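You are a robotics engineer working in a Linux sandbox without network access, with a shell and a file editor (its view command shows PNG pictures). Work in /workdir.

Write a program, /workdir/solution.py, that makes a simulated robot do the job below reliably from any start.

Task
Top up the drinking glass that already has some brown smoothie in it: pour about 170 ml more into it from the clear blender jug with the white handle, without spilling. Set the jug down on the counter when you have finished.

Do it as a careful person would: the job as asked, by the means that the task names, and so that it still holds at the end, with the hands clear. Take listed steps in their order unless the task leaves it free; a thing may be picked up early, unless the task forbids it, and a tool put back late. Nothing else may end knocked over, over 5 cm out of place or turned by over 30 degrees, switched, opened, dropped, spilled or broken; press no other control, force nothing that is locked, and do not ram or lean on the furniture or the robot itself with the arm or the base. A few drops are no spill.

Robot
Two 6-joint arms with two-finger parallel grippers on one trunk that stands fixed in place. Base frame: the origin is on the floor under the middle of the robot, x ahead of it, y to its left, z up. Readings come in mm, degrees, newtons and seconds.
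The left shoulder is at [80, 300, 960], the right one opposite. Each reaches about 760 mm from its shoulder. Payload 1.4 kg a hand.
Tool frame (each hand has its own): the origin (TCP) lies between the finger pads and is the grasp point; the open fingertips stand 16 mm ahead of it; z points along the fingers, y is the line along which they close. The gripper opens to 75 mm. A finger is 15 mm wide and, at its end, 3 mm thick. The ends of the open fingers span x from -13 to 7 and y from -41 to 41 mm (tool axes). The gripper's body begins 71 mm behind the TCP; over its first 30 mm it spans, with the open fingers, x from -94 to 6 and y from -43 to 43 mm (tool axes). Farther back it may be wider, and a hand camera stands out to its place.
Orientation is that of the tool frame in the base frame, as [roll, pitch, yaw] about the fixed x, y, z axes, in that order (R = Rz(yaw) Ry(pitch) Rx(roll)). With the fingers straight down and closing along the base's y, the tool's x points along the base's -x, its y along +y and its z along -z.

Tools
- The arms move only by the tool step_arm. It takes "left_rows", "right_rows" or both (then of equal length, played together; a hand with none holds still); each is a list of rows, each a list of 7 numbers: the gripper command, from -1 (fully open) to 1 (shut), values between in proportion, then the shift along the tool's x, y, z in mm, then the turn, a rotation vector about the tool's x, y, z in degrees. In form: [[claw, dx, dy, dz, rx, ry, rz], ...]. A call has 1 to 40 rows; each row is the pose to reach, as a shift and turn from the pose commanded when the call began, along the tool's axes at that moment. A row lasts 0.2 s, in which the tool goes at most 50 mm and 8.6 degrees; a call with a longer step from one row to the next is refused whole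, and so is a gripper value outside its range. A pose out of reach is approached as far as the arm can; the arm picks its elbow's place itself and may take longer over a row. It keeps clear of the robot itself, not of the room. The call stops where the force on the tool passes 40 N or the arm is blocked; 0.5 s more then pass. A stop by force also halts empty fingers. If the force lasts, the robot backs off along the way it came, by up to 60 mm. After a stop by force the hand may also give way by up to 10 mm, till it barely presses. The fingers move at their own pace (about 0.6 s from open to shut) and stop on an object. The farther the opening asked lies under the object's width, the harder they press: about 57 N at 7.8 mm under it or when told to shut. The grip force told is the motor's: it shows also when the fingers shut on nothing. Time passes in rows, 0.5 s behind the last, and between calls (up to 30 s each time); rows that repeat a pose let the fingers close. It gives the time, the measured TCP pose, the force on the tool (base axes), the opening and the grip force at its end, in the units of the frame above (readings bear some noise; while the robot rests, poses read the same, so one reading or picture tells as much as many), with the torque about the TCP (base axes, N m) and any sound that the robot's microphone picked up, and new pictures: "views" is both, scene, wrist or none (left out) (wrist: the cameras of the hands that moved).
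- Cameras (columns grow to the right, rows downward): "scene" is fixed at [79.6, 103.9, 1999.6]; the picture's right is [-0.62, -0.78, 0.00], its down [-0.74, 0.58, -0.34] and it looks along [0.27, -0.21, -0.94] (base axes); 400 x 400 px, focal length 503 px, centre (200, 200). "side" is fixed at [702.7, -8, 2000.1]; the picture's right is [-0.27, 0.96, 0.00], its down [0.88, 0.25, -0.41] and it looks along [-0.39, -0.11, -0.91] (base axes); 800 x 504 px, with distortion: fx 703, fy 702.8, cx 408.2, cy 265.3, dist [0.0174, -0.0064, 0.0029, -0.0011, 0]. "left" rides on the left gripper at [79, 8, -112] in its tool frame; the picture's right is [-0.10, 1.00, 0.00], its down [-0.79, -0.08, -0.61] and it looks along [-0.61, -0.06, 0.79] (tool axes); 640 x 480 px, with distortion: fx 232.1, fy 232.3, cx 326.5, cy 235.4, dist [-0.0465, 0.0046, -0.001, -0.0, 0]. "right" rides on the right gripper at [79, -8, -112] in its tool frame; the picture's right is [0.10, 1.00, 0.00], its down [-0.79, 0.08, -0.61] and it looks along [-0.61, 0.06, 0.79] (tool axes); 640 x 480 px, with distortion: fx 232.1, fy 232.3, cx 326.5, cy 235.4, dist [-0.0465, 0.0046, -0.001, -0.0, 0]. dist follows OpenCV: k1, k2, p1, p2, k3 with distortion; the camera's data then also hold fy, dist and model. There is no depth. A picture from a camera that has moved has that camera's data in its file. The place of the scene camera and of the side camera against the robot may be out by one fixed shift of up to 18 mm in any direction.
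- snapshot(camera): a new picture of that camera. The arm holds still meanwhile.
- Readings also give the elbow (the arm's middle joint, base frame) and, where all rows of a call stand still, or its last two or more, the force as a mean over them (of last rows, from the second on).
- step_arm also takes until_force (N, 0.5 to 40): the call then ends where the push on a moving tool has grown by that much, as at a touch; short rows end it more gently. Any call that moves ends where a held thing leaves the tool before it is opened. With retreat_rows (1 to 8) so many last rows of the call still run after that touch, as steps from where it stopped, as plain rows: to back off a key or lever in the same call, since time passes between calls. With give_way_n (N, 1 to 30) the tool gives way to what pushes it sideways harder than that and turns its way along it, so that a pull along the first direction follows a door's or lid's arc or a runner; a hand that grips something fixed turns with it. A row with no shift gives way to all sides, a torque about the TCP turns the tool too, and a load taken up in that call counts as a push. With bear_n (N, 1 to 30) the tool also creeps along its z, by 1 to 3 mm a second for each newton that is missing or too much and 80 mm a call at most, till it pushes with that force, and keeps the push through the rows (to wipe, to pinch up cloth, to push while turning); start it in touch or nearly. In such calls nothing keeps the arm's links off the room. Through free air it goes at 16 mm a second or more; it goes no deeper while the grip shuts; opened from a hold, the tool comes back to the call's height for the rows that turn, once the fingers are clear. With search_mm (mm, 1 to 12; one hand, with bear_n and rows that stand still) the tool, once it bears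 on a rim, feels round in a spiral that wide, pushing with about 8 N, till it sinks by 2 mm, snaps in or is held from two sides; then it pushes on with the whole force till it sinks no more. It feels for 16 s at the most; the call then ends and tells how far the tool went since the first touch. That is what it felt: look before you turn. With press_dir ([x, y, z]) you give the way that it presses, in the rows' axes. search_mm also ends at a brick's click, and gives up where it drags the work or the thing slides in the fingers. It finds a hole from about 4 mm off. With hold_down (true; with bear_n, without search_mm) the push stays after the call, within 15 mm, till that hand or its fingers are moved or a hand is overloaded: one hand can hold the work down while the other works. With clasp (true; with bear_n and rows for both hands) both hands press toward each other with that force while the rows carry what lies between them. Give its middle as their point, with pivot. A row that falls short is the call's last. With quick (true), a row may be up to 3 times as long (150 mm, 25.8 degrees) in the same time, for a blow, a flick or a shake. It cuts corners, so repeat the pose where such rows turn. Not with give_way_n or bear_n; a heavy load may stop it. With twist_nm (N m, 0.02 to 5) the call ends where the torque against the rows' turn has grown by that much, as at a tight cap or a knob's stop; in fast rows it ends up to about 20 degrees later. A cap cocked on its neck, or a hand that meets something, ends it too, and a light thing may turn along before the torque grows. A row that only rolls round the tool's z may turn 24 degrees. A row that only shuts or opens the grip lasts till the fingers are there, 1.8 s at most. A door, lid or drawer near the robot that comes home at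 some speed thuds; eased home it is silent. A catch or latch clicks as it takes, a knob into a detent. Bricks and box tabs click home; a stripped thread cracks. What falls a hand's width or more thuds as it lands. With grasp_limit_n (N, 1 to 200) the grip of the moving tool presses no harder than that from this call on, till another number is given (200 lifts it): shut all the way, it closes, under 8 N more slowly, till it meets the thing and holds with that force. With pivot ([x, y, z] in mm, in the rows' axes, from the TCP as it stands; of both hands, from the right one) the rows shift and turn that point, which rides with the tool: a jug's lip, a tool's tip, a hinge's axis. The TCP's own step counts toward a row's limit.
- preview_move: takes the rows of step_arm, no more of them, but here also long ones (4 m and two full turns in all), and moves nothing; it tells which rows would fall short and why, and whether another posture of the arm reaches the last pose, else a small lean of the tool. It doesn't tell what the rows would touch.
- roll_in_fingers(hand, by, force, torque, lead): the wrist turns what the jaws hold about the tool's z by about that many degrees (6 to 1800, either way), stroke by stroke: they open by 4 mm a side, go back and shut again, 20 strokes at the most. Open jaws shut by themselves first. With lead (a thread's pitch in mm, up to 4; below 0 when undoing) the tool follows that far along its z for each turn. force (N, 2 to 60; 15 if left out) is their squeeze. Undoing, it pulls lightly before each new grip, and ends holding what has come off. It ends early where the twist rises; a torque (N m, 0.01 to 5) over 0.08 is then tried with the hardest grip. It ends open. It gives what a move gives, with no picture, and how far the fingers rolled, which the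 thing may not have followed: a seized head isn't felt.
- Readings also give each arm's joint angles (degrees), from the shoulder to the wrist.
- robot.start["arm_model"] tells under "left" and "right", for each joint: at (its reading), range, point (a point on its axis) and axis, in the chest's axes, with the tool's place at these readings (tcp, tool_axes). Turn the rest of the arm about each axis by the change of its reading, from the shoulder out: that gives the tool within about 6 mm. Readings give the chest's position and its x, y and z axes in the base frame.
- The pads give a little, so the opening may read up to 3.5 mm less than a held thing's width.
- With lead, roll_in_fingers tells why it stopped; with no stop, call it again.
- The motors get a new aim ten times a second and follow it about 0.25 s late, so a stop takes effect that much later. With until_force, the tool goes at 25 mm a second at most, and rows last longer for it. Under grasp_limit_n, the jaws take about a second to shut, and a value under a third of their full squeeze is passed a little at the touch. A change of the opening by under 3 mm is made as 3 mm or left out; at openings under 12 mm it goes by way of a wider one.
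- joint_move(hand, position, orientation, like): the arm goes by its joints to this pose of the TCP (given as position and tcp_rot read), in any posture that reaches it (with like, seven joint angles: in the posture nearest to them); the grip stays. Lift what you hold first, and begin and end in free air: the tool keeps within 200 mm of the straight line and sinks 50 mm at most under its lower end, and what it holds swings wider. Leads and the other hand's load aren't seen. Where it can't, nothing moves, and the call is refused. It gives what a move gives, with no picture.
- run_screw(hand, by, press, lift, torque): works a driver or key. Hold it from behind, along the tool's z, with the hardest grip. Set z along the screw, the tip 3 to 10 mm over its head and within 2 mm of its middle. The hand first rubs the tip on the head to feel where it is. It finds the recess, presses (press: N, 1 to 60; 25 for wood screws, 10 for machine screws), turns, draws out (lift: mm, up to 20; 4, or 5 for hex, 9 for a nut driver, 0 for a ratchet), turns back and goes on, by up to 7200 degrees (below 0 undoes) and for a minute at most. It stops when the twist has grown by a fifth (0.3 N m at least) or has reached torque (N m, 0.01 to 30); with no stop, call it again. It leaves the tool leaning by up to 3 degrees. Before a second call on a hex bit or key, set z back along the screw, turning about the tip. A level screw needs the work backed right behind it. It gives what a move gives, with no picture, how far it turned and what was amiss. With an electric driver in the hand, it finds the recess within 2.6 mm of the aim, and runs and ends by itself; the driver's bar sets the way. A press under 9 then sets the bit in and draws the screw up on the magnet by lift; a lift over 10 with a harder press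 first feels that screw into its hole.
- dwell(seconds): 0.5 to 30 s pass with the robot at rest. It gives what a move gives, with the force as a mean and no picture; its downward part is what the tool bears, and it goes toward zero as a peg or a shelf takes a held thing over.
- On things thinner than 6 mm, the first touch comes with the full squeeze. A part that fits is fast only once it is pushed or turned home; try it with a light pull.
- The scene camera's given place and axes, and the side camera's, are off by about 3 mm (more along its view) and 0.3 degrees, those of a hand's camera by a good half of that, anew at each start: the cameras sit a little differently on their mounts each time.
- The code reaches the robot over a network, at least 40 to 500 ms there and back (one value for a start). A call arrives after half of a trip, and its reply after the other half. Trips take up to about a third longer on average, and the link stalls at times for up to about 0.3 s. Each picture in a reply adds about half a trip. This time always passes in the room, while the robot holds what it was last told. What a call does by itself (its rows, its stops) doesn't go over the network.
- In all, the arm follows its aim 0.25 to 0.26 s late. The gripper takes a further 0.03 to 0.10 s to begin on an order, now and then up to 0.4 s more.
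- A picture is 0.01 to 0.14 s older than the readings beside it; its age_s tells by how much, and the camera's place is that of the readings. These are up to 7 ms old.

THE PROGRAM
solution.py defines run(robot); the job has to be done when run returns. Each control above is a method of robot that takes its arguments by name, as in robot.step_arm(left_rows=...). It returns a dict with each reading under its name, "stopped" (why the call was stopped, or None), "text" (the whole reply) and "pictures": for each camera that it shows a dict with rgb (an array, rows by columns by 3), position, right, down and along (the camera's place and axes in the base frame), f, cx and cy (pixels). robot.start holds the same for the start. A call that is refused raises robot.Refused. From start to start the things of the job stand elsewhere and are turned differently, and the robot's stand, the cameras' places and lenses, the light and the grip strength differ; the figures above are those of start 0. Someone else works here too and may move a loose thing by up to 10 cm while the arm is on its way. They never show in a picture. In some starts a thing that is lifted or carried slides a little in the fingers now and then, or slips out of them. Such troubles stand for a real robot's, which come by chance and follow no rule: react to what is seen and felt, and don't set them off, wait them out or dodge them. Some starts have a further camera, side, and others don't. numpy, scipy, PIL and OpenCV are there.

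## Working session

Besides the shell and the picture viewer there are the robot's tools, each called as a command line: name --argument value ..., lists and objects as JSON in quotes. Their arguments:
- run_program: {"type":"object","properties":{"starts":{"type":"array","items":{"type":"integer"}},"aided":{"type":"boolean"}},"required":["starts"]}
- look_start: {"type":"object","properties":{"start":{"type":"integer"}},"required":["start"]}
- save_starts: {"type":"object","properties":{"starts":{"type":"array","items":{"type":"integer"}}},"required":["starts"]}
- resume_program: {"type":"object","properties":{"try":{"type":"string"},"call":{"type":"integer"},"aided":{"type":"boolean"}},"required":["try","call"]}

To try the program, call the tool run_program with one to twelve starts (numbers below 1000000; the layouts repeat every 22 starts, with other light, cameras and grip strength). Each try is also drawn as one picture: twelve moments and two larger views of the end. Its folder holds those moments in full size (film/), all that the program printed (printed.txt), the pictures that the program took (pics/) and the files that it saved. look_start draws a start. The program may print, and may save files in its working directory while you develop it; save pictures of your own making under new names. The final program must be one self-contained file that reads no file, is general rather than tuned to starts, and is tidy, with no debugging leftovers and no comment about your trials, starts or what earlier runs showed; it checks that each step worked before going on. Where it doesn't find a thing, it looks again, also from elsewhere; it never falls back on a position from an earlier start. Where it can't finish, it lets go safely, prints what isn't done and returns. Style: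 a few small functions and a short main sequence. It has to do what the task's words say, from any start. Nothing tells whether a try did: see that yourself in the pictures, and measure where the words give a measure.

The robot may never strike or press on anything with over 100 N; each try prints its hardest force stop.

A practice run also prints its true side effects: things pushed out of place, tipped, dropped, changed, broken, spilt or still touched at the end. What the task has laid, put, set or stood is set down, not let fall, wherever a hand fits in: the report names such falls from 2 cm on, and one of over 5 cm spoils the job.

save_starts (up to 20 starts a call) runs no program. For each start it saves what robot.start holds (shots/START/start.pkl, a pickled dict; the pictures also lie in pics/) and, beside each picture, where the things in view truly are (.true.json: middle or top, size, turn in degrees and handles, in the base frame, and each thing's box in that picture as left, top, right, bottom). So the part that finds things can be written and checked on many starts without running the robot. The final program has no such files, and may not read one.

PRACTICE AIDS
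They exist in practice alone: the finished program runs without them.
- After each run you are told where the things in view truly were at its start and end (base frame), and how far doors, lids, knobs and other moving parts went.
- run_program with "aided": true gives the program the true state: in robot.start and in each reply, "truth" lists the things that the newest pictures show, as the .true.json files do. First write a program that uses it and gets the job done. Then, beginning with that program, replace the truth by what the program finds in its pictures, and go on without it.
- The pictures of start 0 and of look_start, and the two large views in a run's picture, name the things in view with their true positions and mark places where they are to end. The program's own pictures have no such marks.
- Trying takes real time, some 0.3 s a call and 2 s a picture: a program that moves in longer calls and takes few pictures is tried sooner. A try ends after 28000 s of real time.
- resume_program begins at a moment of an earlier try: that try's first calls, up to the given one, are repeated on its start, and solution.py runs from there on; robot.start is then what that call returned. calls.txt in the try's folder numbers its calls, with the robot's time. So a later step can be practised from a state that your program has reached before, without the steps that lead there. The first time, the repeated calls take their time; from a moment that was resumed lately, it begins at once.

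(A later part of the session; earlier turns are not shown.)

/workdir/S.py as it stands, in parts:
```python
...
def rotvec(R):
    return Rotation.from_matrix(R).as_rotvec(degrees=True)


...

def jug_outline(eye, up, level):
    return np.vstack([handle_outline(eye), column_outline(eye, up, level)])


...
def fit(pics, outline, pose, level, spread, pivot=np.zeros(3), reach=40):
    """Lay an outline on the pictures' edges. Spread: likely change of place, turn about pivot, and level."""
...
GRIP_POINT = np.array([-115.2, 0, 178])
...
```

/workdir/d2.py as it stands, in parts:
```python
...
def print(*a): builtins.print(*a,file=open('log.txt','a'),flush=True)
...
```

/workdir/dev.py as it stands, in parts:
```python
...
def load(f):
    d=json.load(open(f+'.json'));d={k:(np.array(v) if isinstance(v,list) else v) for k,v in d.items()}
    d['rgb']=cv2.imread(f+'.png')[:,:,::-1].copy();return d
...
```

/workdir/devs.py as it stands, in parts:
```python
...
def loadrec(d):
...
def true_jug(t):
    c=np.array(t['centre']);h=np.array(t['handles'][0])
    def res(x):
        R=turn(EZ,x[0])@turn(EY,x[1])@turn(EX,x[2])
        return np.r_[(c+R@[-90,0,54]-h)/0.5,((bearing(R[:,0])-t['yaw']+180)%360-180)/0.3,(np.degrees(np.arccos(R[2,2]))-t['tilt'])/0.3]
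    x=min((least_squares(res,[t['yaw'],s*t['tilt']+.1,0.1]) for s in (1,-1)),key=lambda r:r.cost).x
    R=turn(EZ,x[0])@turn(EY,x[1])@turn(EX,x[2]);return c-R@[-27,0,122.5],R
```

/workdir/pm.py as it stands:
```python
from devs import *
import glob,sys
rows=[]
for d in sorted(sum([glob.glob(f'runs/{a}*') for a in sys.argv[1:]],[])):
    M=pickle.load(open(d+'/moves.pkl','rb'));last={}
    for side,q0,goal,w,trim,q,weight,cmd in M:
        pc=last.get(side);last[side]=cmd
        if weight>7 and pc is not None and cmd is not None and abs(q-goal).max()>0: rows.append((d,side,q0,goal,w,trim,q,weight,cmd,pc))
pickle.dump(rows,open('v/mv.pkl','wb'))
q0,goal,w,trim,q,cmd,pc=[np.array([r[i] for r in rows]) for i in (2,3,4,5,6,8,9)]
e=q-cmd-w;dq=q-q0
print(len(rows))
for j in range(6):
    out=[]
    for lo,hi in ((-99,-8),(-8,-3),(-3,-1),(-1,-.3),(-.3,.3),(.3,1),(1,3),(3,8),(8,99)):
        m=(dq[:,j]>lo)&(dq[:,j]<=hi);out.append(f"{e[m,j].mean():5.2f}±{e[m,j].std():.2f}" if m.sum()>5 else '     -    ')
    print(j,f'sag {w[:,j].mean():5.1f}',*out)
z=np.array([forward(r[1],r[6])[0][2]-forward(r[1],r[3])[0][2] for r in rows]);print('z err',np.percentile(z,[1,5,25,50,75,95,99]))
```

```bash
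cd /workdir; head -5 runs/036_start8/calls.txt; grep -n "34[0-9]\.\|33[5-9]\." runs/036_start8/calls.txt | cut -c1-200; awk '$1>335 && $1<350' runs/036_start8/moves.txt | cut -c1-230; awk '$1>335 && $1<350' runs/036_start8/log.txt; cat runs/036_start8/printed.txt | tail; cat x9.py
```

```text
1 1.3 s joint_move
2 2.1 s joint_move
3 3.0 s joint_move
4 3.8 s joint_move
5 4.6 s joint_move
480:480 335.4 s joint_move
481:481 336.2 s joint_move
482:482 337.0 s joint_move
483:483 338.7 s step_arm
484:484 339.5 s joint_move
485:485 340.3 s joint_move
486:486 341.1 s joint_move
487:487 341.9 s joint_move
488:488 342.0 s snapshot
489:489 342.1 s snapshot
490:490 343.1 s joint_move
491:491 343.2 s snapshot
492:492 343.3 s snapshot
493:493 343.5 s snapshot
494:494 343.6 s snapshot
495:495 343.8 s snapshot
496:496 343.9 s snapshot
497:497 345.3 s joint_move
498:498 346.1 s joint_move
499:499 346.9 s joint_move
500:500 348.7 s step_arm
501:501 349.6 s joint_move
335.4 l goal [ 52  33  70 -12 112   4] q-goal [ 0.  -0.2  0.2 -0.2  0.1  0. ] err [-0.4  0.6  0.7] w 0.0 gap 46.6 0.1 
336.2 l goal [ 51  37  64 -10 112   4] q-goal [ 0.1 -0.1  0.4 -0.7  0.1 -0.1] err [-0.5 -0.3  0.3] w 0.0 gap 46.6 0.1 
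337.0 l goal [ 51  37  64 -10 112   4] q-goal [-0.  -0.1  0.2 -0.5  0.1  0. ] err [0.2 0.5 1.2] w 0.0 gap 46.6 0.0 
339.5 l goal [ 51  37  63  -9 112   6] q-goal [-0.1 -0.1  0.1 -0.2 -0.1  0.3] err [0.5 0.5 1. ] w 2.9 gap 16.7 55.1 inhand [-8.   5.1  5.7] [-0.1 -4.7 -1. ] foot 0
340.3 l goal [ 51  37  63  -8 112   6] q-goal [-0.1  0.1 -0.3  0.1  0.   0.5] err [0.8 0.2 1.1] w 5.9 gap 16.7 54.7 inhand [-8.   5.4  7.8] [ 0.4 -4.8 -0.9] foot 0
341.1 l goal [ 51  37  62  -8 112   6] q-goal [-0.2 -0.1  0.2 -0.5 -0.2  0.4] err [1.3 0.7 1.5] w 8.6 gap 16.7 55.4 inhand [-6.9  5.5 10.1] [ 1.1 -4.9 -1.7] foot 0
341.9 l goal [ 51  38  57  -3 112   6] q-goal [-0.6 -0.6 -1.  -2.   0.  -3.8] err [ 6.1  7.7 22.8] w 9.8 gap 27.5 1.3 inhand [-8.9  8.2  9.8] [ 6.6 14.7 -2.1] foot 0
343.1 l goal [ 54  35  63 -18 117 -17] q-goal [-0.7  1.5 -1.7 -0.3 -0.8 -2.2] err [ 9.1  0.6 -0.9] w 9.8 gap 32.6 0.9 inhand [-10.6  12.8  18.4] [ 19.2  30.4 -18.2] foot 1
343.1 l goal [ 53  37  62 -18 117 -19] q-goal [0. 0. 0. 0. 0. 0.] err [0. 0. 0.] w 9.8 gap 32.6 0.9 inhand [-8.4 11.  19.2] [ 25.4  13.4 -55.5] foot 22
343.1 l goal [ 53  37  62 -18 117 -19] q-goal [0. 0. 0. 0. 0. 0.] err [0. 0. 0.] w 9.8 gap 32.6 0.9 inhand [-11.8  11.2  20.9] [ 29.4  18.  -72.5] foot 2
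343.1 l goal [ 53  37  62 -18 117 -19] q-goal [0. 0. 0. 0. 0. 0.] err [0. 0. 0.] w 9.8 gap 32.6 0.9 inhand [-11.8  11.2  20.9] [ 29.4  18.  -72.5] foot 2
343.1 l goal [ 53  37  62 -18 117 -19] q-goal [0. 0. 0. 0. 0. 0.] err [0. 0. 0.] w 9.8 gap 32.6 0.9 inhand [-11.8  11.2  20.9] [ 29.4  18.  -72.5] foot 2
343.1 l goal [ 53  37  62 -18 117 -19] q-goal [0. 0. 0. 0. 0. 0.] err [0. 0. 0.] w 9.8 gap 32.6 0.9 inhand [-11.8  11.2  20.9] [ 29.4  18.  -72.5] foot 2
343.1 l goal [ 53  37  62 -18 117 -19] q-goal [0. 0. 0. 0. 0. 0.] err [0. 0. 0.] w 9.8 gap 32.6 0.9 inhand [-11.8  11.2  20.9] [ 29.4  18.  -72.5] foot 2
345.3 l goal [ 56  45  78 -62 119 -42] q-goal [ 0.6 -1.9 -1.1  0.6 -2.4 -0.2] err [-9.9 -6.9 28.2] w 6.5 gap 16.5 55.0 inhand [-13.6   3.9  11.2] [ 34.8  29.4 -79.5] foot 3
346.1 l goal [ 56  45  78 -62 119 -42] q-goal [ 0.6 -1.8 -0.8 -0.1 -1.9  0. ] err [-9.7 -5.3 26.7] w 3.2 gap 16.5 55.1 inhand [-13.    2.8  10. ] [ 34.1  29.3 -79.6] foot 2
346.9 l goal [ 56  45  78 -62 119 -42] q-goal [ 0.6 -1.7 -0.6 -0.8 -1.4  0.3] err [-9.6 -3.7 25.9] w 0.0 gap 16.5 55.4 
349.6 l goal [ 58  40  89 -71 121 -43] q-goal [-0.1  1.1 -0.4  0.5 -0.1  0.1] err [ 2.8 -2.8 -9.8] w 0.0 gap 46.4 0.1 
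337 reach [0.58, 0.59] [569.1 -82.5 940.9] 63 true yaw 62.0 tilt 0 [568.0, -98.0, 1063.0]
342 check [0.3, 0.34] gap 27.5 [ 5.  12.1 15.6] [ 9.2 15.  -3.4] err [-13.1 -22.9  -7.6] [-0.3  7.7  2.4] 10
343 check [0.19, 0.23] gap 32.6 [ 5.6 12.4  0.7] [ 24.2  29.5 -10.7] err [-27.9   4.5  15.1] [-2.9  7.4 16.7] 17
343 sight None [0.18, 0.15] true yaw 15.0 tilt 24 [602.0, -131.0, 1096.0]
343 sight None [0.14, 0.12] true yaw 0.0 tilt 29 [599.0, -150.0, 1080.0]
_pick=pick_up
def loosen(load,rows):
    a=load.arm;r=a.robot;g0=a.gap
    def state(tag):
        j=true_jug(DBG['jug']);g=compose(undo(j),a.pose());print('TEST',tag,'gap',a.gap,'tilt',DBG['jug']['tilt'],'inhand',g[0]-DBG['grip'][0],rotvec(DBG['grip'][1]@g[1].T),f"foot {j[0][2]-940-50*np.sin(np.radians(tilt_of(j))):.0f}")
    state('held')
    a.read(r.step_arm(**{a.name+'_rows':[[1-2*(g0+16)/75,0,0,0,0,0,0]]*rows}));state('loose')
    a.grip(SHUT);state('shut')
N=[0]
def pick_up(load):
    _pick(load);N[0]+=1
    loosen(load,5)
    raise Retry('test')
_ns=next_step
def next_step(*a):
    if N[0]>=2: raise GiveUp('test over')
    return _ns(*a)
```

```bash
cd /workdir; ls shots | tr '\n' ' '; python - <<'E'
import json,glob
for s in range(22):
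    seen={}
    for f in glob.glob(f'shots/{s}/**/*.true.json',recursive=True):
        d=json.load(open(f))
        for t in (d if isinstance(d,list) else d.get('things',d)):
            seen[t['name']]=t
    print(s,'; '.join(f"{n[:22]} {[int(x) for x in t.get('centre',t.get('top'))]} {[int(x) for x in t.get('size',[])]}"+(f" y{t['yaw']:.0f}" if 'jug' in n else '') for n,t in seen.items()))
E
```

```text
0 1 10 11 12 13 14 15 16 17 18 19 2 20 21 22 23 24 25 26 27 28 29 3 30 31 32 33 34 35 36 37 38 39 4 5 6 7 8 9 0 blender jug [451, -132, 1063] [205, 132, 245] y111; patterned glass [437, 62, 997] [84, 83, 114]; top left drawer [574, 445, 813] []; pulse button [603, 540, 986] []; blender speed dial [597, 600, 993] []; spinach leaf [656, -536, 958] [110, 44, 5]
1 blender jug [455, -89, 1063] [205, 132, 245] y-155; patterned glass [515, 88, 997] [84, 83, 114]; pulse button [603, 490, 986] []; top left drawer [574, 395, 813] []; blender speed dial [597, 550, 993] []; blender base [697, 525, 1005] [174, 180, 130]
2 blender jug [509, -165, 1063] [205, 132, 245] y91; patterned glass [541, 142, 997] [84, 83, 114]; top left drawer [624, 445, 813] []; pulse button [653, 540, 986] []
3 blender jug [521, -297, 1063] [205, 132, 245] y124; patterned glass [547, 56, 997] [84, 83, 114]; pulse button [653, 490, 986] []; top left drawer [624, 395, 813] []; blender speed dial [647, 550, 993] []
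4 blender jug [522, -184, 1063] [205, 132, 245] y-27; patterned glass [685, 74, 997] [84, 83, 114]; pulse button [653, 440, 986] []; top left drawer [624, 345, 813] []; blender speed dial [647, 500, 993] []
5 blender jug [640, -109, 1063] [205, 132, 245] y-102; patterned glass [597, 157, 997] [84, 83, 114]; right counter cupboard [527, -279, 530] []
6 blender jug [499, -85, 1063] [205, 132, 245] y-112; patterned glass [467, 123, 997] [84, 83, 114]; top left drawer [574, 495, 813] []; pulse button [603, 590, 986] []; spinach leaf [656, -486, 958] [110, 44, 5]; dish cloth [465, -828, 941] []
7 blender jug [583, -163, 1063] [205, 132, 245] y55; patterned glass [698, 181, 997] [84, 83, 114]; top left drawer [624, 445, 813] []; pulse button [653, 540, 986] []
8 blender jug [572, -111, 1063] [205, 132, 245] y115; patterned glass [646, 198, 997] [84, 83, 114]; top left drawer [674, 445, 813] []; right counter cupboard [477, -379, 530] []
9 blender jug [499, -82, 1063] [205, 132, 245] y-173; patterned glass [642, 155, 997] [84, 83, 114]; top left drawer [574, 495, 813] []; spinach leaf [656, -486, 958] [110, 44, 5]; pulse button [603, 590, 986] []; dish cloth [465, -828, 941] []
10 blender jug [489, -174, 1063] [205, 132, 245] y2; patterned glass [557, 82, 997] [84, 83, 114]; top left drawer [624, 445, 813] []; pulse button [653, 540, 986] []
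11 blender jug [435, -259, 1063] [205, 132, 245] y-4; patterned glass [638, 80, 997] [84, 83, 114]; pulse button [603, 490, 986] []; top left drawer [574, 395, 813] []; blender speed dial [597, 550, 993] []; spinach leaf [656, -586, 958] [110, 44, 5]; blender base [697, 525, 1005] [174, 180, 130]
12 blender jug [615, -85, 1063] [205, 132, 245] y15; patterned glass [547, 169, 997] [84, 83, 114]; top left drawer [624, 445, 813] []; pulse button [653, 540, 986] []
13 blender jug [560, -232, 1063] [205, 132, 245] y-11; patterned glass [595, -14, 997] [84, 83, 114]; top left drawer [624, 445, 813] []; pulse button [653, 540, 986] []
14 blender jug [594, -164, 1063] [205, 132, 245] y-105; patterned glass [587, 124, 997] [84, 83, 114]; top left drawer [624, 445, 813] []; pulse button [653, 540, 986] []
15 blender jug [559, -155, 1063] [205, 132, 245] y85; patterned glass [513, 59, 997] [84, 83, 114]; top left drawer [624, 445, 813] []; pulse button [653, 540, 986] []
16 blender jug [511, -63, 1063] [205, 132, 245] y-2; patterned glass [672, 222, 997] [84, 83, 114]; top left drawer [624, 495, 813] []
17 blender jug [554, -248, 1063] [205, 132, 245] y96; patterned glass [562, 20, 997] [84, 83, 114]; top left drawer [674, 395, 813] []; right counter cupboard [477, -429, 530] []; second left drawer [674, 395, 662] []
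18 blender jug [492, -135, 1063] [205, 132, 245] y74; patterned glass [646, 254, 997] [84, 83, 114]; top left drawer [624, 495, 813] []
19 blender jug [550, -117, 1063] [205, 132, 245] y7; patterned glass [524, 96, 997] [84, 83, 114]; pulse button [603, 490, 986] []; top left drawer [574, 395, 813] []; blender speed dial [597, 550, 993] []; spinach leaf [656, -586, 958] [110, 44, 5]; blender base [697, 525, 1005] [174, 180, 130]
20 blender jug [484, -109, 1063] [205, 132, 245] y4; patterned glass [556, 262, 997] [84, 83, 114]; top left drawer [574, 495, 813] []; pulse button [603, 590, 986] []; spinach leaf [656, -486, 958] [110, 44, 5]; dish cloth [465, -828, 941] []
21 blender jug [493, -170, 1063] [205, 132, 245] y82; patterned glass [627, 173, 997] [84, 83, 114]; top left drawer [574, 495, 813] []; pulse button [603, 590, 986] []; spinach leaf [656, -486, 958] [110, 44, 5]; dish cloth [465, -828, 941] []
```

View /workdir/runs/036_start12/film.png

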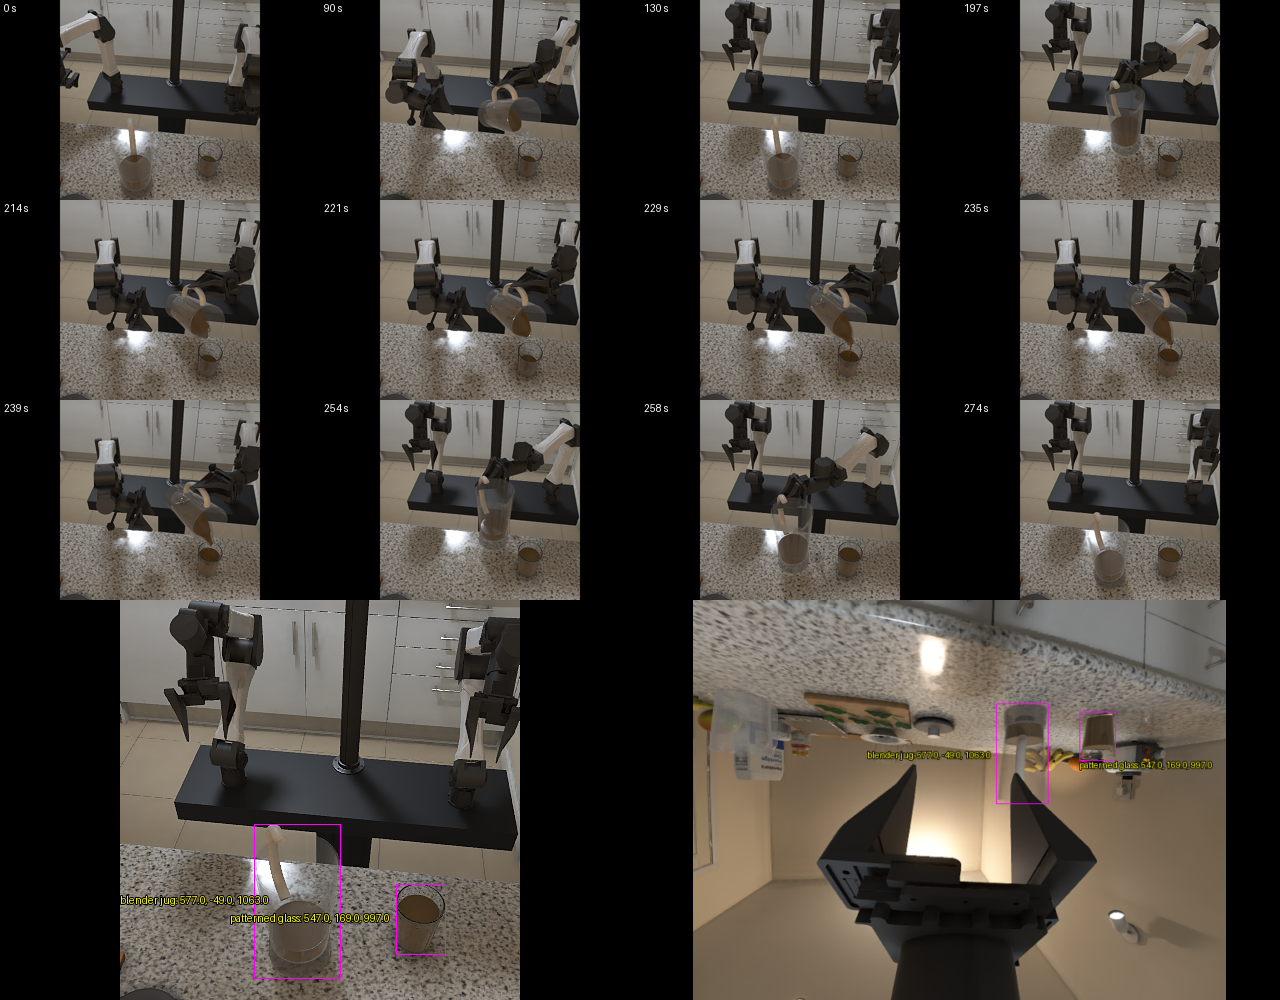

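```bash
cd /workdir; python pm.py 035 036 037; sed 's/weight>7/weight==0/' pm.py > pm0.py; python pm0.py 035 036 037; python pm.py 035 036 037 >/dev/null
```

```text
1016
0 sag   0.0  0.07±0.12  0.15±0.13  0.23±0.16  0.21±0.12  0.01±0.18 -0.21±0.11 -0.20±0.13 -0.16±0.13 -0.04±0.12
1 sag   3.2  0.96±0.27  0.85±0.31  1.02±0.50  0.94±0.76 -0.41±0.88 -0.75±0.29 -0.74±0.39 -0.70±0.17 -0.88±0.28
2 sag   2.8  0.87±0.68  0.78±0.39  0.65±0.41  0.77±0.35  0.39±0.58 -0.88±0.97 -0.88±0.87 -0.66±0.40 -0.76±0.29
3 sag   9.7  0.53±0.61  0.24±1.81 -0.04±2.47 -0.10±1.76 -0.22±0.78 -0.33±0.65 -0.64±1.58 -0.82±1.60 -0.83±1.31
4 sag  -0.0  0.41±0.40  0.43±0.35  0.33±0.58  0.31±0.55  0.09±0.53 -0.24±0.55 -0.33±0.62 -0.31±0.32 -0.47±0.53
5 sag   0.4 -0.18±0.54  0.13±1.00  0.50±1.74  0.51±1.48  0.12±1.26 -0.34±0.48 -0.42±0.49 -0.10±0.96 -0.20±0.51
z err [-16.7  -8.8  -1.6   0.2   2.5   9.1  36.6]
1008
0 sag   0.0  0.08±0.29  0.15±0.17  0.14±0.18  0.20±0.13 -0.02±0.22 -0.23±0.14 -0.20±0.15 -0.18±0.10 -0.15±0.22
1 sag   0.0 -0.08±0.48  0.57±0.37  0.56±0.38  0.45±0.41  0.05±0.59 -0.48±0.32 -0.61±0.23 -0.50±0.32 -0.08±0.36
2 sag   0.0  0.49±0.56  0.54±0.34  0.58±0.29  0.47±0.33 -0.03±0.53 -0.28±0.32 -0.46±0.44 -0.47±0.28 -0.41±0.36
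3 sag   0.0  0.40±0.51  0.23±0.63  0.31±0.55  0.22±0.55  0.06±0.92 -0.12±0.67 -0.27±0.54 -0.38±0.49 -0.52±0.46
4 sag   0.0  0.39±0.30  0.31±0.37  0.32±0.29  0.25±0.43  0.02±0.41 -0.29±0.28 -0.25±0.28 -0.33±0.25 -0.34±0.33
5 sag   0.0  0.23±0.33  0.24±0.24  0.18±0.24  0.15±0.43 -0.02±0.40 -0.11±0.46 -0.18±0.29 -0.27±0.24 -0.18±0.30
z err [-10.3  -7.   -2.8  -0.4   1.9  14.5  23.3]
```

```bash
cd /workdir; awk '$1<40 || /PLAN/' runs/036_start12/log.txt | cut -c1-200 | head -20; awk '$1>20 && $1<36' runs/036_start12/moves.txt | cut -c1-230;  awk '$1>86 && $1<112' runs/036_start12/log.txt | cut -c1-200
```

```text
5 find 3 [0.44, 0.42] [635.6 -82.9  15.6] 99.4 [548.7 164.9] 41.4 true yaw 15.0 tilt 0 [615.0, -85.0, 1063.0] [547. 169. 940.]
PLAN L+ p10 s0 POUR 40 (3.11)
11 find 3 [0.41, 0.37] [635.7 -82.9  15.7] 99.5 [547.4 163.7] 42.3 true yaw 15.0 tilt 0 [615.0, -85.0, 1063.0] [547. 169. 940.]
23 reach [0.44, 0.47] [632.9 -77.8 946. ] 18 true yaw 15.0 tilt 0 [615.0, -85.0, 1063.0]
28 check [0.3, 0.37] gap 17.7 [ 4.2 -0.4 10.8] [  8.2  -3.2 -15.8] err [-6.3  5.7  0.5] [1.  0.5 0. ] 8
29 check [0.38, 0.29] gap 16.3 [ 7.4  0.9 11.9] [ 11.8  -2.  -22.5] err [-5.5 -2.1 -1.9] [-1.3  0.2  0.3] 7
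29 check [0.37, 0.32] gap 16.3 [ 8.1  1.  12.3] [ 14.6  -2.7 -20.8] err [-4.4  0.6 -0.1] [-0.4 -0.4  0.9] 9
31 check [0.38, 0.27] gap 15.6 [ 6.6 -0.6 12.7] [ 19.1  -0.9 -19. ] err [-4.7 -1.1  0.4] [-0.9  0.7  0.8] 5
PLAN L+ p10 s0 POUR 40 (2.99)
PLAN L+ p10 s0 POUR 40 (3.01)
PLAN L+ p10 s0 POUR 30 (2.96)
20.9 l goal [30 31 65  9 50 -8] q-goal [-0.  -0.3  0.8 -0.9  0.   0.1] err [-0.1  0.3 -0.6] w 0.0 gap 46.9 0.0 
21.7 l goal [31 35 60 11 51 -7] q-goal [ 0.  -0.5  1.  -1.3  0.1  0.5] err [-0.2  0.1  1.4] w 0.0 gap 46.9 0.0 
22.5 l goal [32 38 55 12 51 -7] q-goal [ 0.1 -0.4  0.9 -1.   0.5  0.1] err [0.4 0.1 1. ] w 0.0 gap 46.9 0.0 
23.2 l goal [32 38 55 12 51 -7] q-goal [ 0.1  0.1 -0.4  0.2  0.1  0.1] err [-0.2 -0.6  1.8] w 0.0 gap 46.9 0.1 
25.8 l goal [32 38 54 14 51 -5] q-goal [-0.  -0.1  0.1 -0.3 -0.1  0.3] err [-0.4 -0.3  0.6] w 2.9 gap 17.7 54.1 inhand [-1.7 -3.2  8.6] [  2.6  -8.4 -10.5] foot 1
26.5 l goal [32 39 53 14 51 -5] q-goal [ 0.1 -0.3  0.4 -0.3  0.1  0.3] err [-1.2 -0.4  0.9] w 5.7 gap 17.7 53.5 inhand [-1.9 -3.3 10.5] [  3.2  -8.1 -10.4] foot 1
27.3 l goal [32 39 53 15 51 -5] q-goal [-0.   0.2 -0.4 -0.9 -0.   0.2] err [ 1.9 -1.4  3.8] w 8.4 gap 17.9 53.8 inhand [ 0.1 -3.3 11.2] [  6.   -5.4 -11. ] foot 1
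28.2 l goal [32 41 44 21 51 -5] q-goal [-0.   0.   0.2 -0.2 -0.   0.3] err [ 0.1 -0.3 -1.6] w 9.6 gap 17.7 53.9 inhand [ 0.  -2.8 12.2] [  8.   -4.1 -13.8] foot 8
29.4 l goal [35 30 65 -1 69  5] q-goal [-0.1  2.2 -1.4  1.7 -0.1 -0.2] err [  6.1  -3.2 -18.4] w 9.6 gap 16.3 54.0 inhand [ 1.4 -2.3 14.2] [ 12.3  -2.6 -23.5] foot 12
30.9 l goal [ 36  28  74 -14  75   7] q-goal [-0.1  1.  -0.7 -0.7 -0.4  0.3] err [ 2.6 -2.8 -1.8] w 9.6 gap 15.6 51.8 inhand [ 3.1 -3.  14.4] [ 19.9  -1.6 -19.9] foot 31
32.1 l goal [ 36  28  82 -28  74   8] q-goal [ 0.2  0.3 -0.3  0.7  0.6  0.2] err [ 0.5 -1.8 -3.8] w 9.6 gap 16.1 53.9 inhand [ 1.9 -5.  13.4] [ 21.5  -1.1 -18.2] foot 17
32.9 l goal [ 36  28  84 -30  74   8] q-goal [ 0.  -0.1 -0.2  0.3  0.4  0.2] err [0.4 0.3 1.9] w 9.6 gap 16.1 53.8 inhand [ 4.  -4.5 14.1] [ 22.2  -0.7 -18.1] foot 11
33.8 l goal [ 36  29  85 -31  74   8] q-goal [ 0.  -0.2 -0.1 -0.2  0.2  0.2] err [-0.5  0.3  4.4] w 9.6 gap 16.1 54.1 inhand [ 4.1 -4.3 15.7] [ 22.6  -1.2 -18.1] foot 9
34.5 l goal [ 36  29  86 -32  74   8] q-goal [ 0.  -0.3  0.1 -0.3 -0.   0.2] err [-1.3  0.2  4. ] w 9.6 gap 16.1 54.1 inhand [ 4.2 -4.5 13.2] [ 22.5  -1.2 -17.9] foot 6
35.4 l goal [ 36  29  87 -33  74   8] q-goal [ 0.  -0.6 -0.  -0.2 -0.   0.2] err [-2.   0.7  7.8] w 9.6 gap 16.1 53.7 inhand [ 4.  -5.6 13.6] [ 22.   -0.8 -17.5] foot 4
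86.5 lip [0.48, 0.4, 0.4] 1 42.0 ml 104 tilt 31.5 31.3 30 seen [-25.5 -19.6 240.2] true [-24.9 -19.2 242. ] [ 4.2 -3.1  8.4] [17.  -4.6 -3.4]
87.9 lip [0.48, 0.38, 0.29] 1 41.9 ml 103 tilt 42.0 40.7 40 seen [ -9.9 -14.  215.7] true [-12.7 -11.3 215.3] [ 3.5 -2.8  7.9] [17.6 -5.6 -5. ]
89.3 lip [0.47, 0.41, 0.33] 1 41.8 ml 103 tilt 52.5 52.6 52 seen [ -3.7  -2.3 176. ] true [ -8.8   0.9 175.3] [ 1.8 -2.3  7.2] [18.  -5.4 -4.8]
90.7 lip [0.47, 0.37, 0.31] 1 41.8 ml 103 tilt 63.0 62.5 62 seen [ -6.1  -2.4 146.6] true [-12.6   2.1 144.2] [ 2.4 -3.6  6.9] [18.  -5.9 -5. ]
92.0 lip [0.47, 0.36, 0.3] 1 41.8 ml 103 tilt 63.0 62.8 63 seen [ -5.5  -2.  146.2] true [-11.6  -0.5 142.4] [ 1.6 -2.9  6.6] [17.8 -5.9 -5.1]
92 POUR brim 69.0 have 103 goal 277
92.0 lip [0.47, 0.37, 0.3] 1 41.8 ml 103 tilt 63.0 62.9 63 seen [ -5.6  -1.9 146.1] true [-11.5  -0.6 143.3] [ 1.7 -3.1  6.5] [17.8 -5.8 -5. ]
93.7 lip [0.47, 0.36, 0.3] 1 41.7 ml 103 tilt 64.2 63.5 63 seen [ -3.9  -5.2 148.6] true [ -9.1  -3.2 146.8] [ 3.  -2.4  7.3] [17.6 -6.2 -4.9]
94.8 lip [0.46, 0.33, 0.27] 1 41.9 ml 103 tilt 65.4 65.4 64 seen [ -8.2  -1.6 146.1] true [-11.5  -3.2 145.8] [ 0.8 -0.5  6.7] [17.2 -5.6 -3.1]
95.9 lip [0.47, 0.33, 0.27] 1 41.9 ml 103 tilt 66.6 66.5 66 seen [ -5.9  -2.7 146.9] true [ -8.8  -4.6 145.5] [ 1.4 -1.4  6.8] [17.3 -5.8 -3.7]
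96.9 lip [0.47, 0.32, 0.33] 1 41.9 ml 103 tilt 67.8 67.5 67 seen [ -4.7  -3.3 147.1] true [ -8.4  -4.1 144.7] [ 1.3 -1.3  7. ] [17.2 -6.3 -3.6]
98.0 lip [0.47, 0.33, 0.33] 1 42.9 ml 107 tilt 69.0 70.0 69 seen [-10.4   0.5 144.9] true [ -9.2  -5.2 144.5] [ 1.7 -0.7  4.5] [16.9 -5.2 -1.5]
99.1 lip [0.46, 0.3, 0.32] 1 44.4 ml 112 tilt 70.1 78.8 70 seen [-30.4 -15.3 128.2] true [ -9.2  -6.7 143.2] [-0.   1.9  5.6] [ 8.4  2.9 -1.3]
108 check [0.44, 0.34] gap 16.3 [1.3 0.6 4. ] [19.7 -2.2 -1. ] err [-6.5 -7.3 -1.7] [-0.   3.8  0.6] 2
109 check [0.38, 0.32] gap 16.6 [ 1.  -0.5  4.1] [21.  -1.3 -0.2] err [-7.7 -6.  -2. ] [ 0.3  4.2 -0.4] 3
110 check [0.37, 0.35] gap 16.6 [-0.8 -0.5  3.5] [22.6  0.1  3.7] err [-11.6  -6.5  -4.1] [0.3 5.6 1.3] 4
111 check [0.36, 0.32] gap 16.3 [-1.9 -1.3  2.8] [22.7  0.9  2.8] err [-11.7  -6.3  -4.1] [-0.3  6.   0.4] 6
```

```bash
cd /workdir; cat devs.py; cat > p17.py <<'E'
from devs import *
import glob,sys,re
for d in sorted(sum([glob.glob(f'runs/{a}*') for a in sys.argv[1:]],[])):
    F,P=loadrec(d)[:2]
    mv=[l for l in open(d+'/moves.txt') if 'inhand' in l]
    plans=[l.split()[1:4] for l in open(d+'/log.txt') if 'PLAN' in l]
    R=[f for f in F if f['outline']=='jug_outline' and len(f['pics'])==1]
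    for f in R[1::2]:
        pic=P[f['pics'][0]];T=true_jug(f['jug'])
        pose,level=f['start']
        j,_,sc=fit([pic],jug_outline,pose,level,[6,6,6,4,4,5,1],GRIP_POINT)
        after=[l for l in mv if float(l.split()[0])>f['t']][:7]
        g=lambda l:re.search(r'gap ([\d.]+).*inhand (.*) foot',l)
        print(d[5:],f"{f['t']:.0f} old {f['result'][2]:.2f}",rotvec(T[1].T@f['result'][0][1]),f'new {sc:.2f}',rotvec(T[1].T@j[1]),'|',*[re.sub(' +',' ',g(l)[1]+' '+g(l)[2].split('] ')[1]) for l in (after[0],after[-1])])
E
python p17.py 035 036
```

```text
from S import *
import pickle,time
np.set_printoptions(precision=1,suppress=True,linewidth=200)
ST=[0,1,3,4,5,6,7,8,9,11,13,16]
def load12(s):
    r=pickle.load(open(f'runs/012_start{s}/rec.pkl','rb'))
    for k,p in r.items():
        if isinstance(p,dict) and 'hand' in p:
            side=SIDE[p['hand']];A=np.array([p['right'],p['down'],p['along']]).T
            B=np.array([[-0.1*side,1,0],[-0.79,-0.08*side,-0.61],[-0.61,-0.06*side,0.79]]).T
            R=A@np.linalg.inv(B);p['tool']=(p['position']-R@[79,8*side,-112],R);p['gripper']=gripper_mask(p,p['position']-R@[79,8*side,-112],R,75)
    return r
def overlay(pic,outline,pose,level,size=130,up=110):
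    p,R=pose;uv,_=draw(pic,outline,pose,level);c=project(pic,p+up*R[:,2]);h=size*pic['f']/norm(pic['position']-p-up*EZ)
    k=180/h;M=np.array([[k,0,180-k*c[0]],[0,k,180-k*c[1]]])
    im=cv2.warpAffine(pic['rgb'][...,::-1],M,(360,360),flags=cv2.INTER_CUBIC)
    for q in uv@M[:,:2].T+M[:,2]: cv2.circle(im,tuple(np.round(q*8).astype(int).clip(-9999,9999).tolist()),8,(0,0,255),-1,cv2.LINE_AA,3)
    return im
def sheet(rows,f='v/a.png'):
    n=max(len(r) for r in rows)
    cv2.imwrite(f,np.vstack([np.hstack(r+[0*r[0]]*(n-len(r))) for r in rows]))

def full(pic,outline,pose,level,k=1,rows=340):
    uv,_=draw(pic,outline,pose,level);im=cv2.resize(pic['rgb'][:rows,:,::-1],None,fx=k,fy=k,interpolation=cv2.INTER_CUBIC)
    for q in (uv+.5)*k-.5: cv2.circle(im,tuple(np.round(q*8).astype(int).clip(-99999,99999).tolist()),8,(0,0,255),-1,cv2.LINE_AA,3)
    return im
def loadrec(d):
    import glob
    d=d if '/' in d else sorted(glob.glob('runs/*_start'+d))[-1]
    F,P=pickle.load(open(d+'/rec.pkl','rb'))
    for p in P.values():
        for n in ('rgb','gripper'):
            if n in p: p[n]=cv2.imdecode(p[n],-1)
    for f in F: f['pics']=[P[k] for k in f['pics']];f['all']=[P[k] for k in f.get('all',[])]
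    return F
def zoom(pic,marks,box=None,width=640):
    """marks: list of (uv,colour); upright crop"""
    uv=np.vstack([m[0] for m in marks]);lo,hi=(uv.min(0)-25,uv.max(0)+25) if box is None else box
    c=(lo+hi)/2;k=min(width/(hi-lo)[0],width*0.62/(hi-lo)[1]);k=-k if 'gripper' in pic else k;H=int(width*0.62)
    M=np.array([[k,0,width/2-k*c[0]],[0,k,H/2-k*c[1]]])
    im=cv2.warpAffine(pic['rgb'][...,::-1],M,(width,H),flags=cv2.INTER_CUBIC)
    for u,col in marks:
        for q in u@M[:,:2].T+M[:,2]: cv2.circle(im,tuple(np.round(q*8).astype(int).clip(-99999,99999).tolist()),9,col,-1,cv2.LINE_AA,3)
    return im
def true_jug(t):
    c=np.array(t['centre']);h=np.array(t['handles'][0])
    def res(x):
        R=turn(EZ,x[0])@turn(EY,x[1])@turn(EX,x[2])
        return np.r_[(c+R@[-90,0,54]-h)/0.5,((bearing(R[:,0])-t['yaw']+180)%360-180)/0.3,(np.degrees(np.arccos(R[2,2]))-t['tilt'])/0.3]
    x=min((least_squares(res,[t['yaw'],s*t['tilt']+.1,0.1]) for s in (1,-1)),key=lambda r:r.cost).x
    R=turn(EZ,x[0])@turn(EY,x[1])@turn(EX,x[2]);return c-R@[-27,0,122.5],RTraceback (most recent call last):
  File "/workdir/p17.py", line 7, in <module>
    R=[f for f in F if f['outline']=='jug_outline' and len(f['pics'])==1]
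                       ~^^^^^^^^^^^
TypeError: string indices must be integers, not 'str'
```

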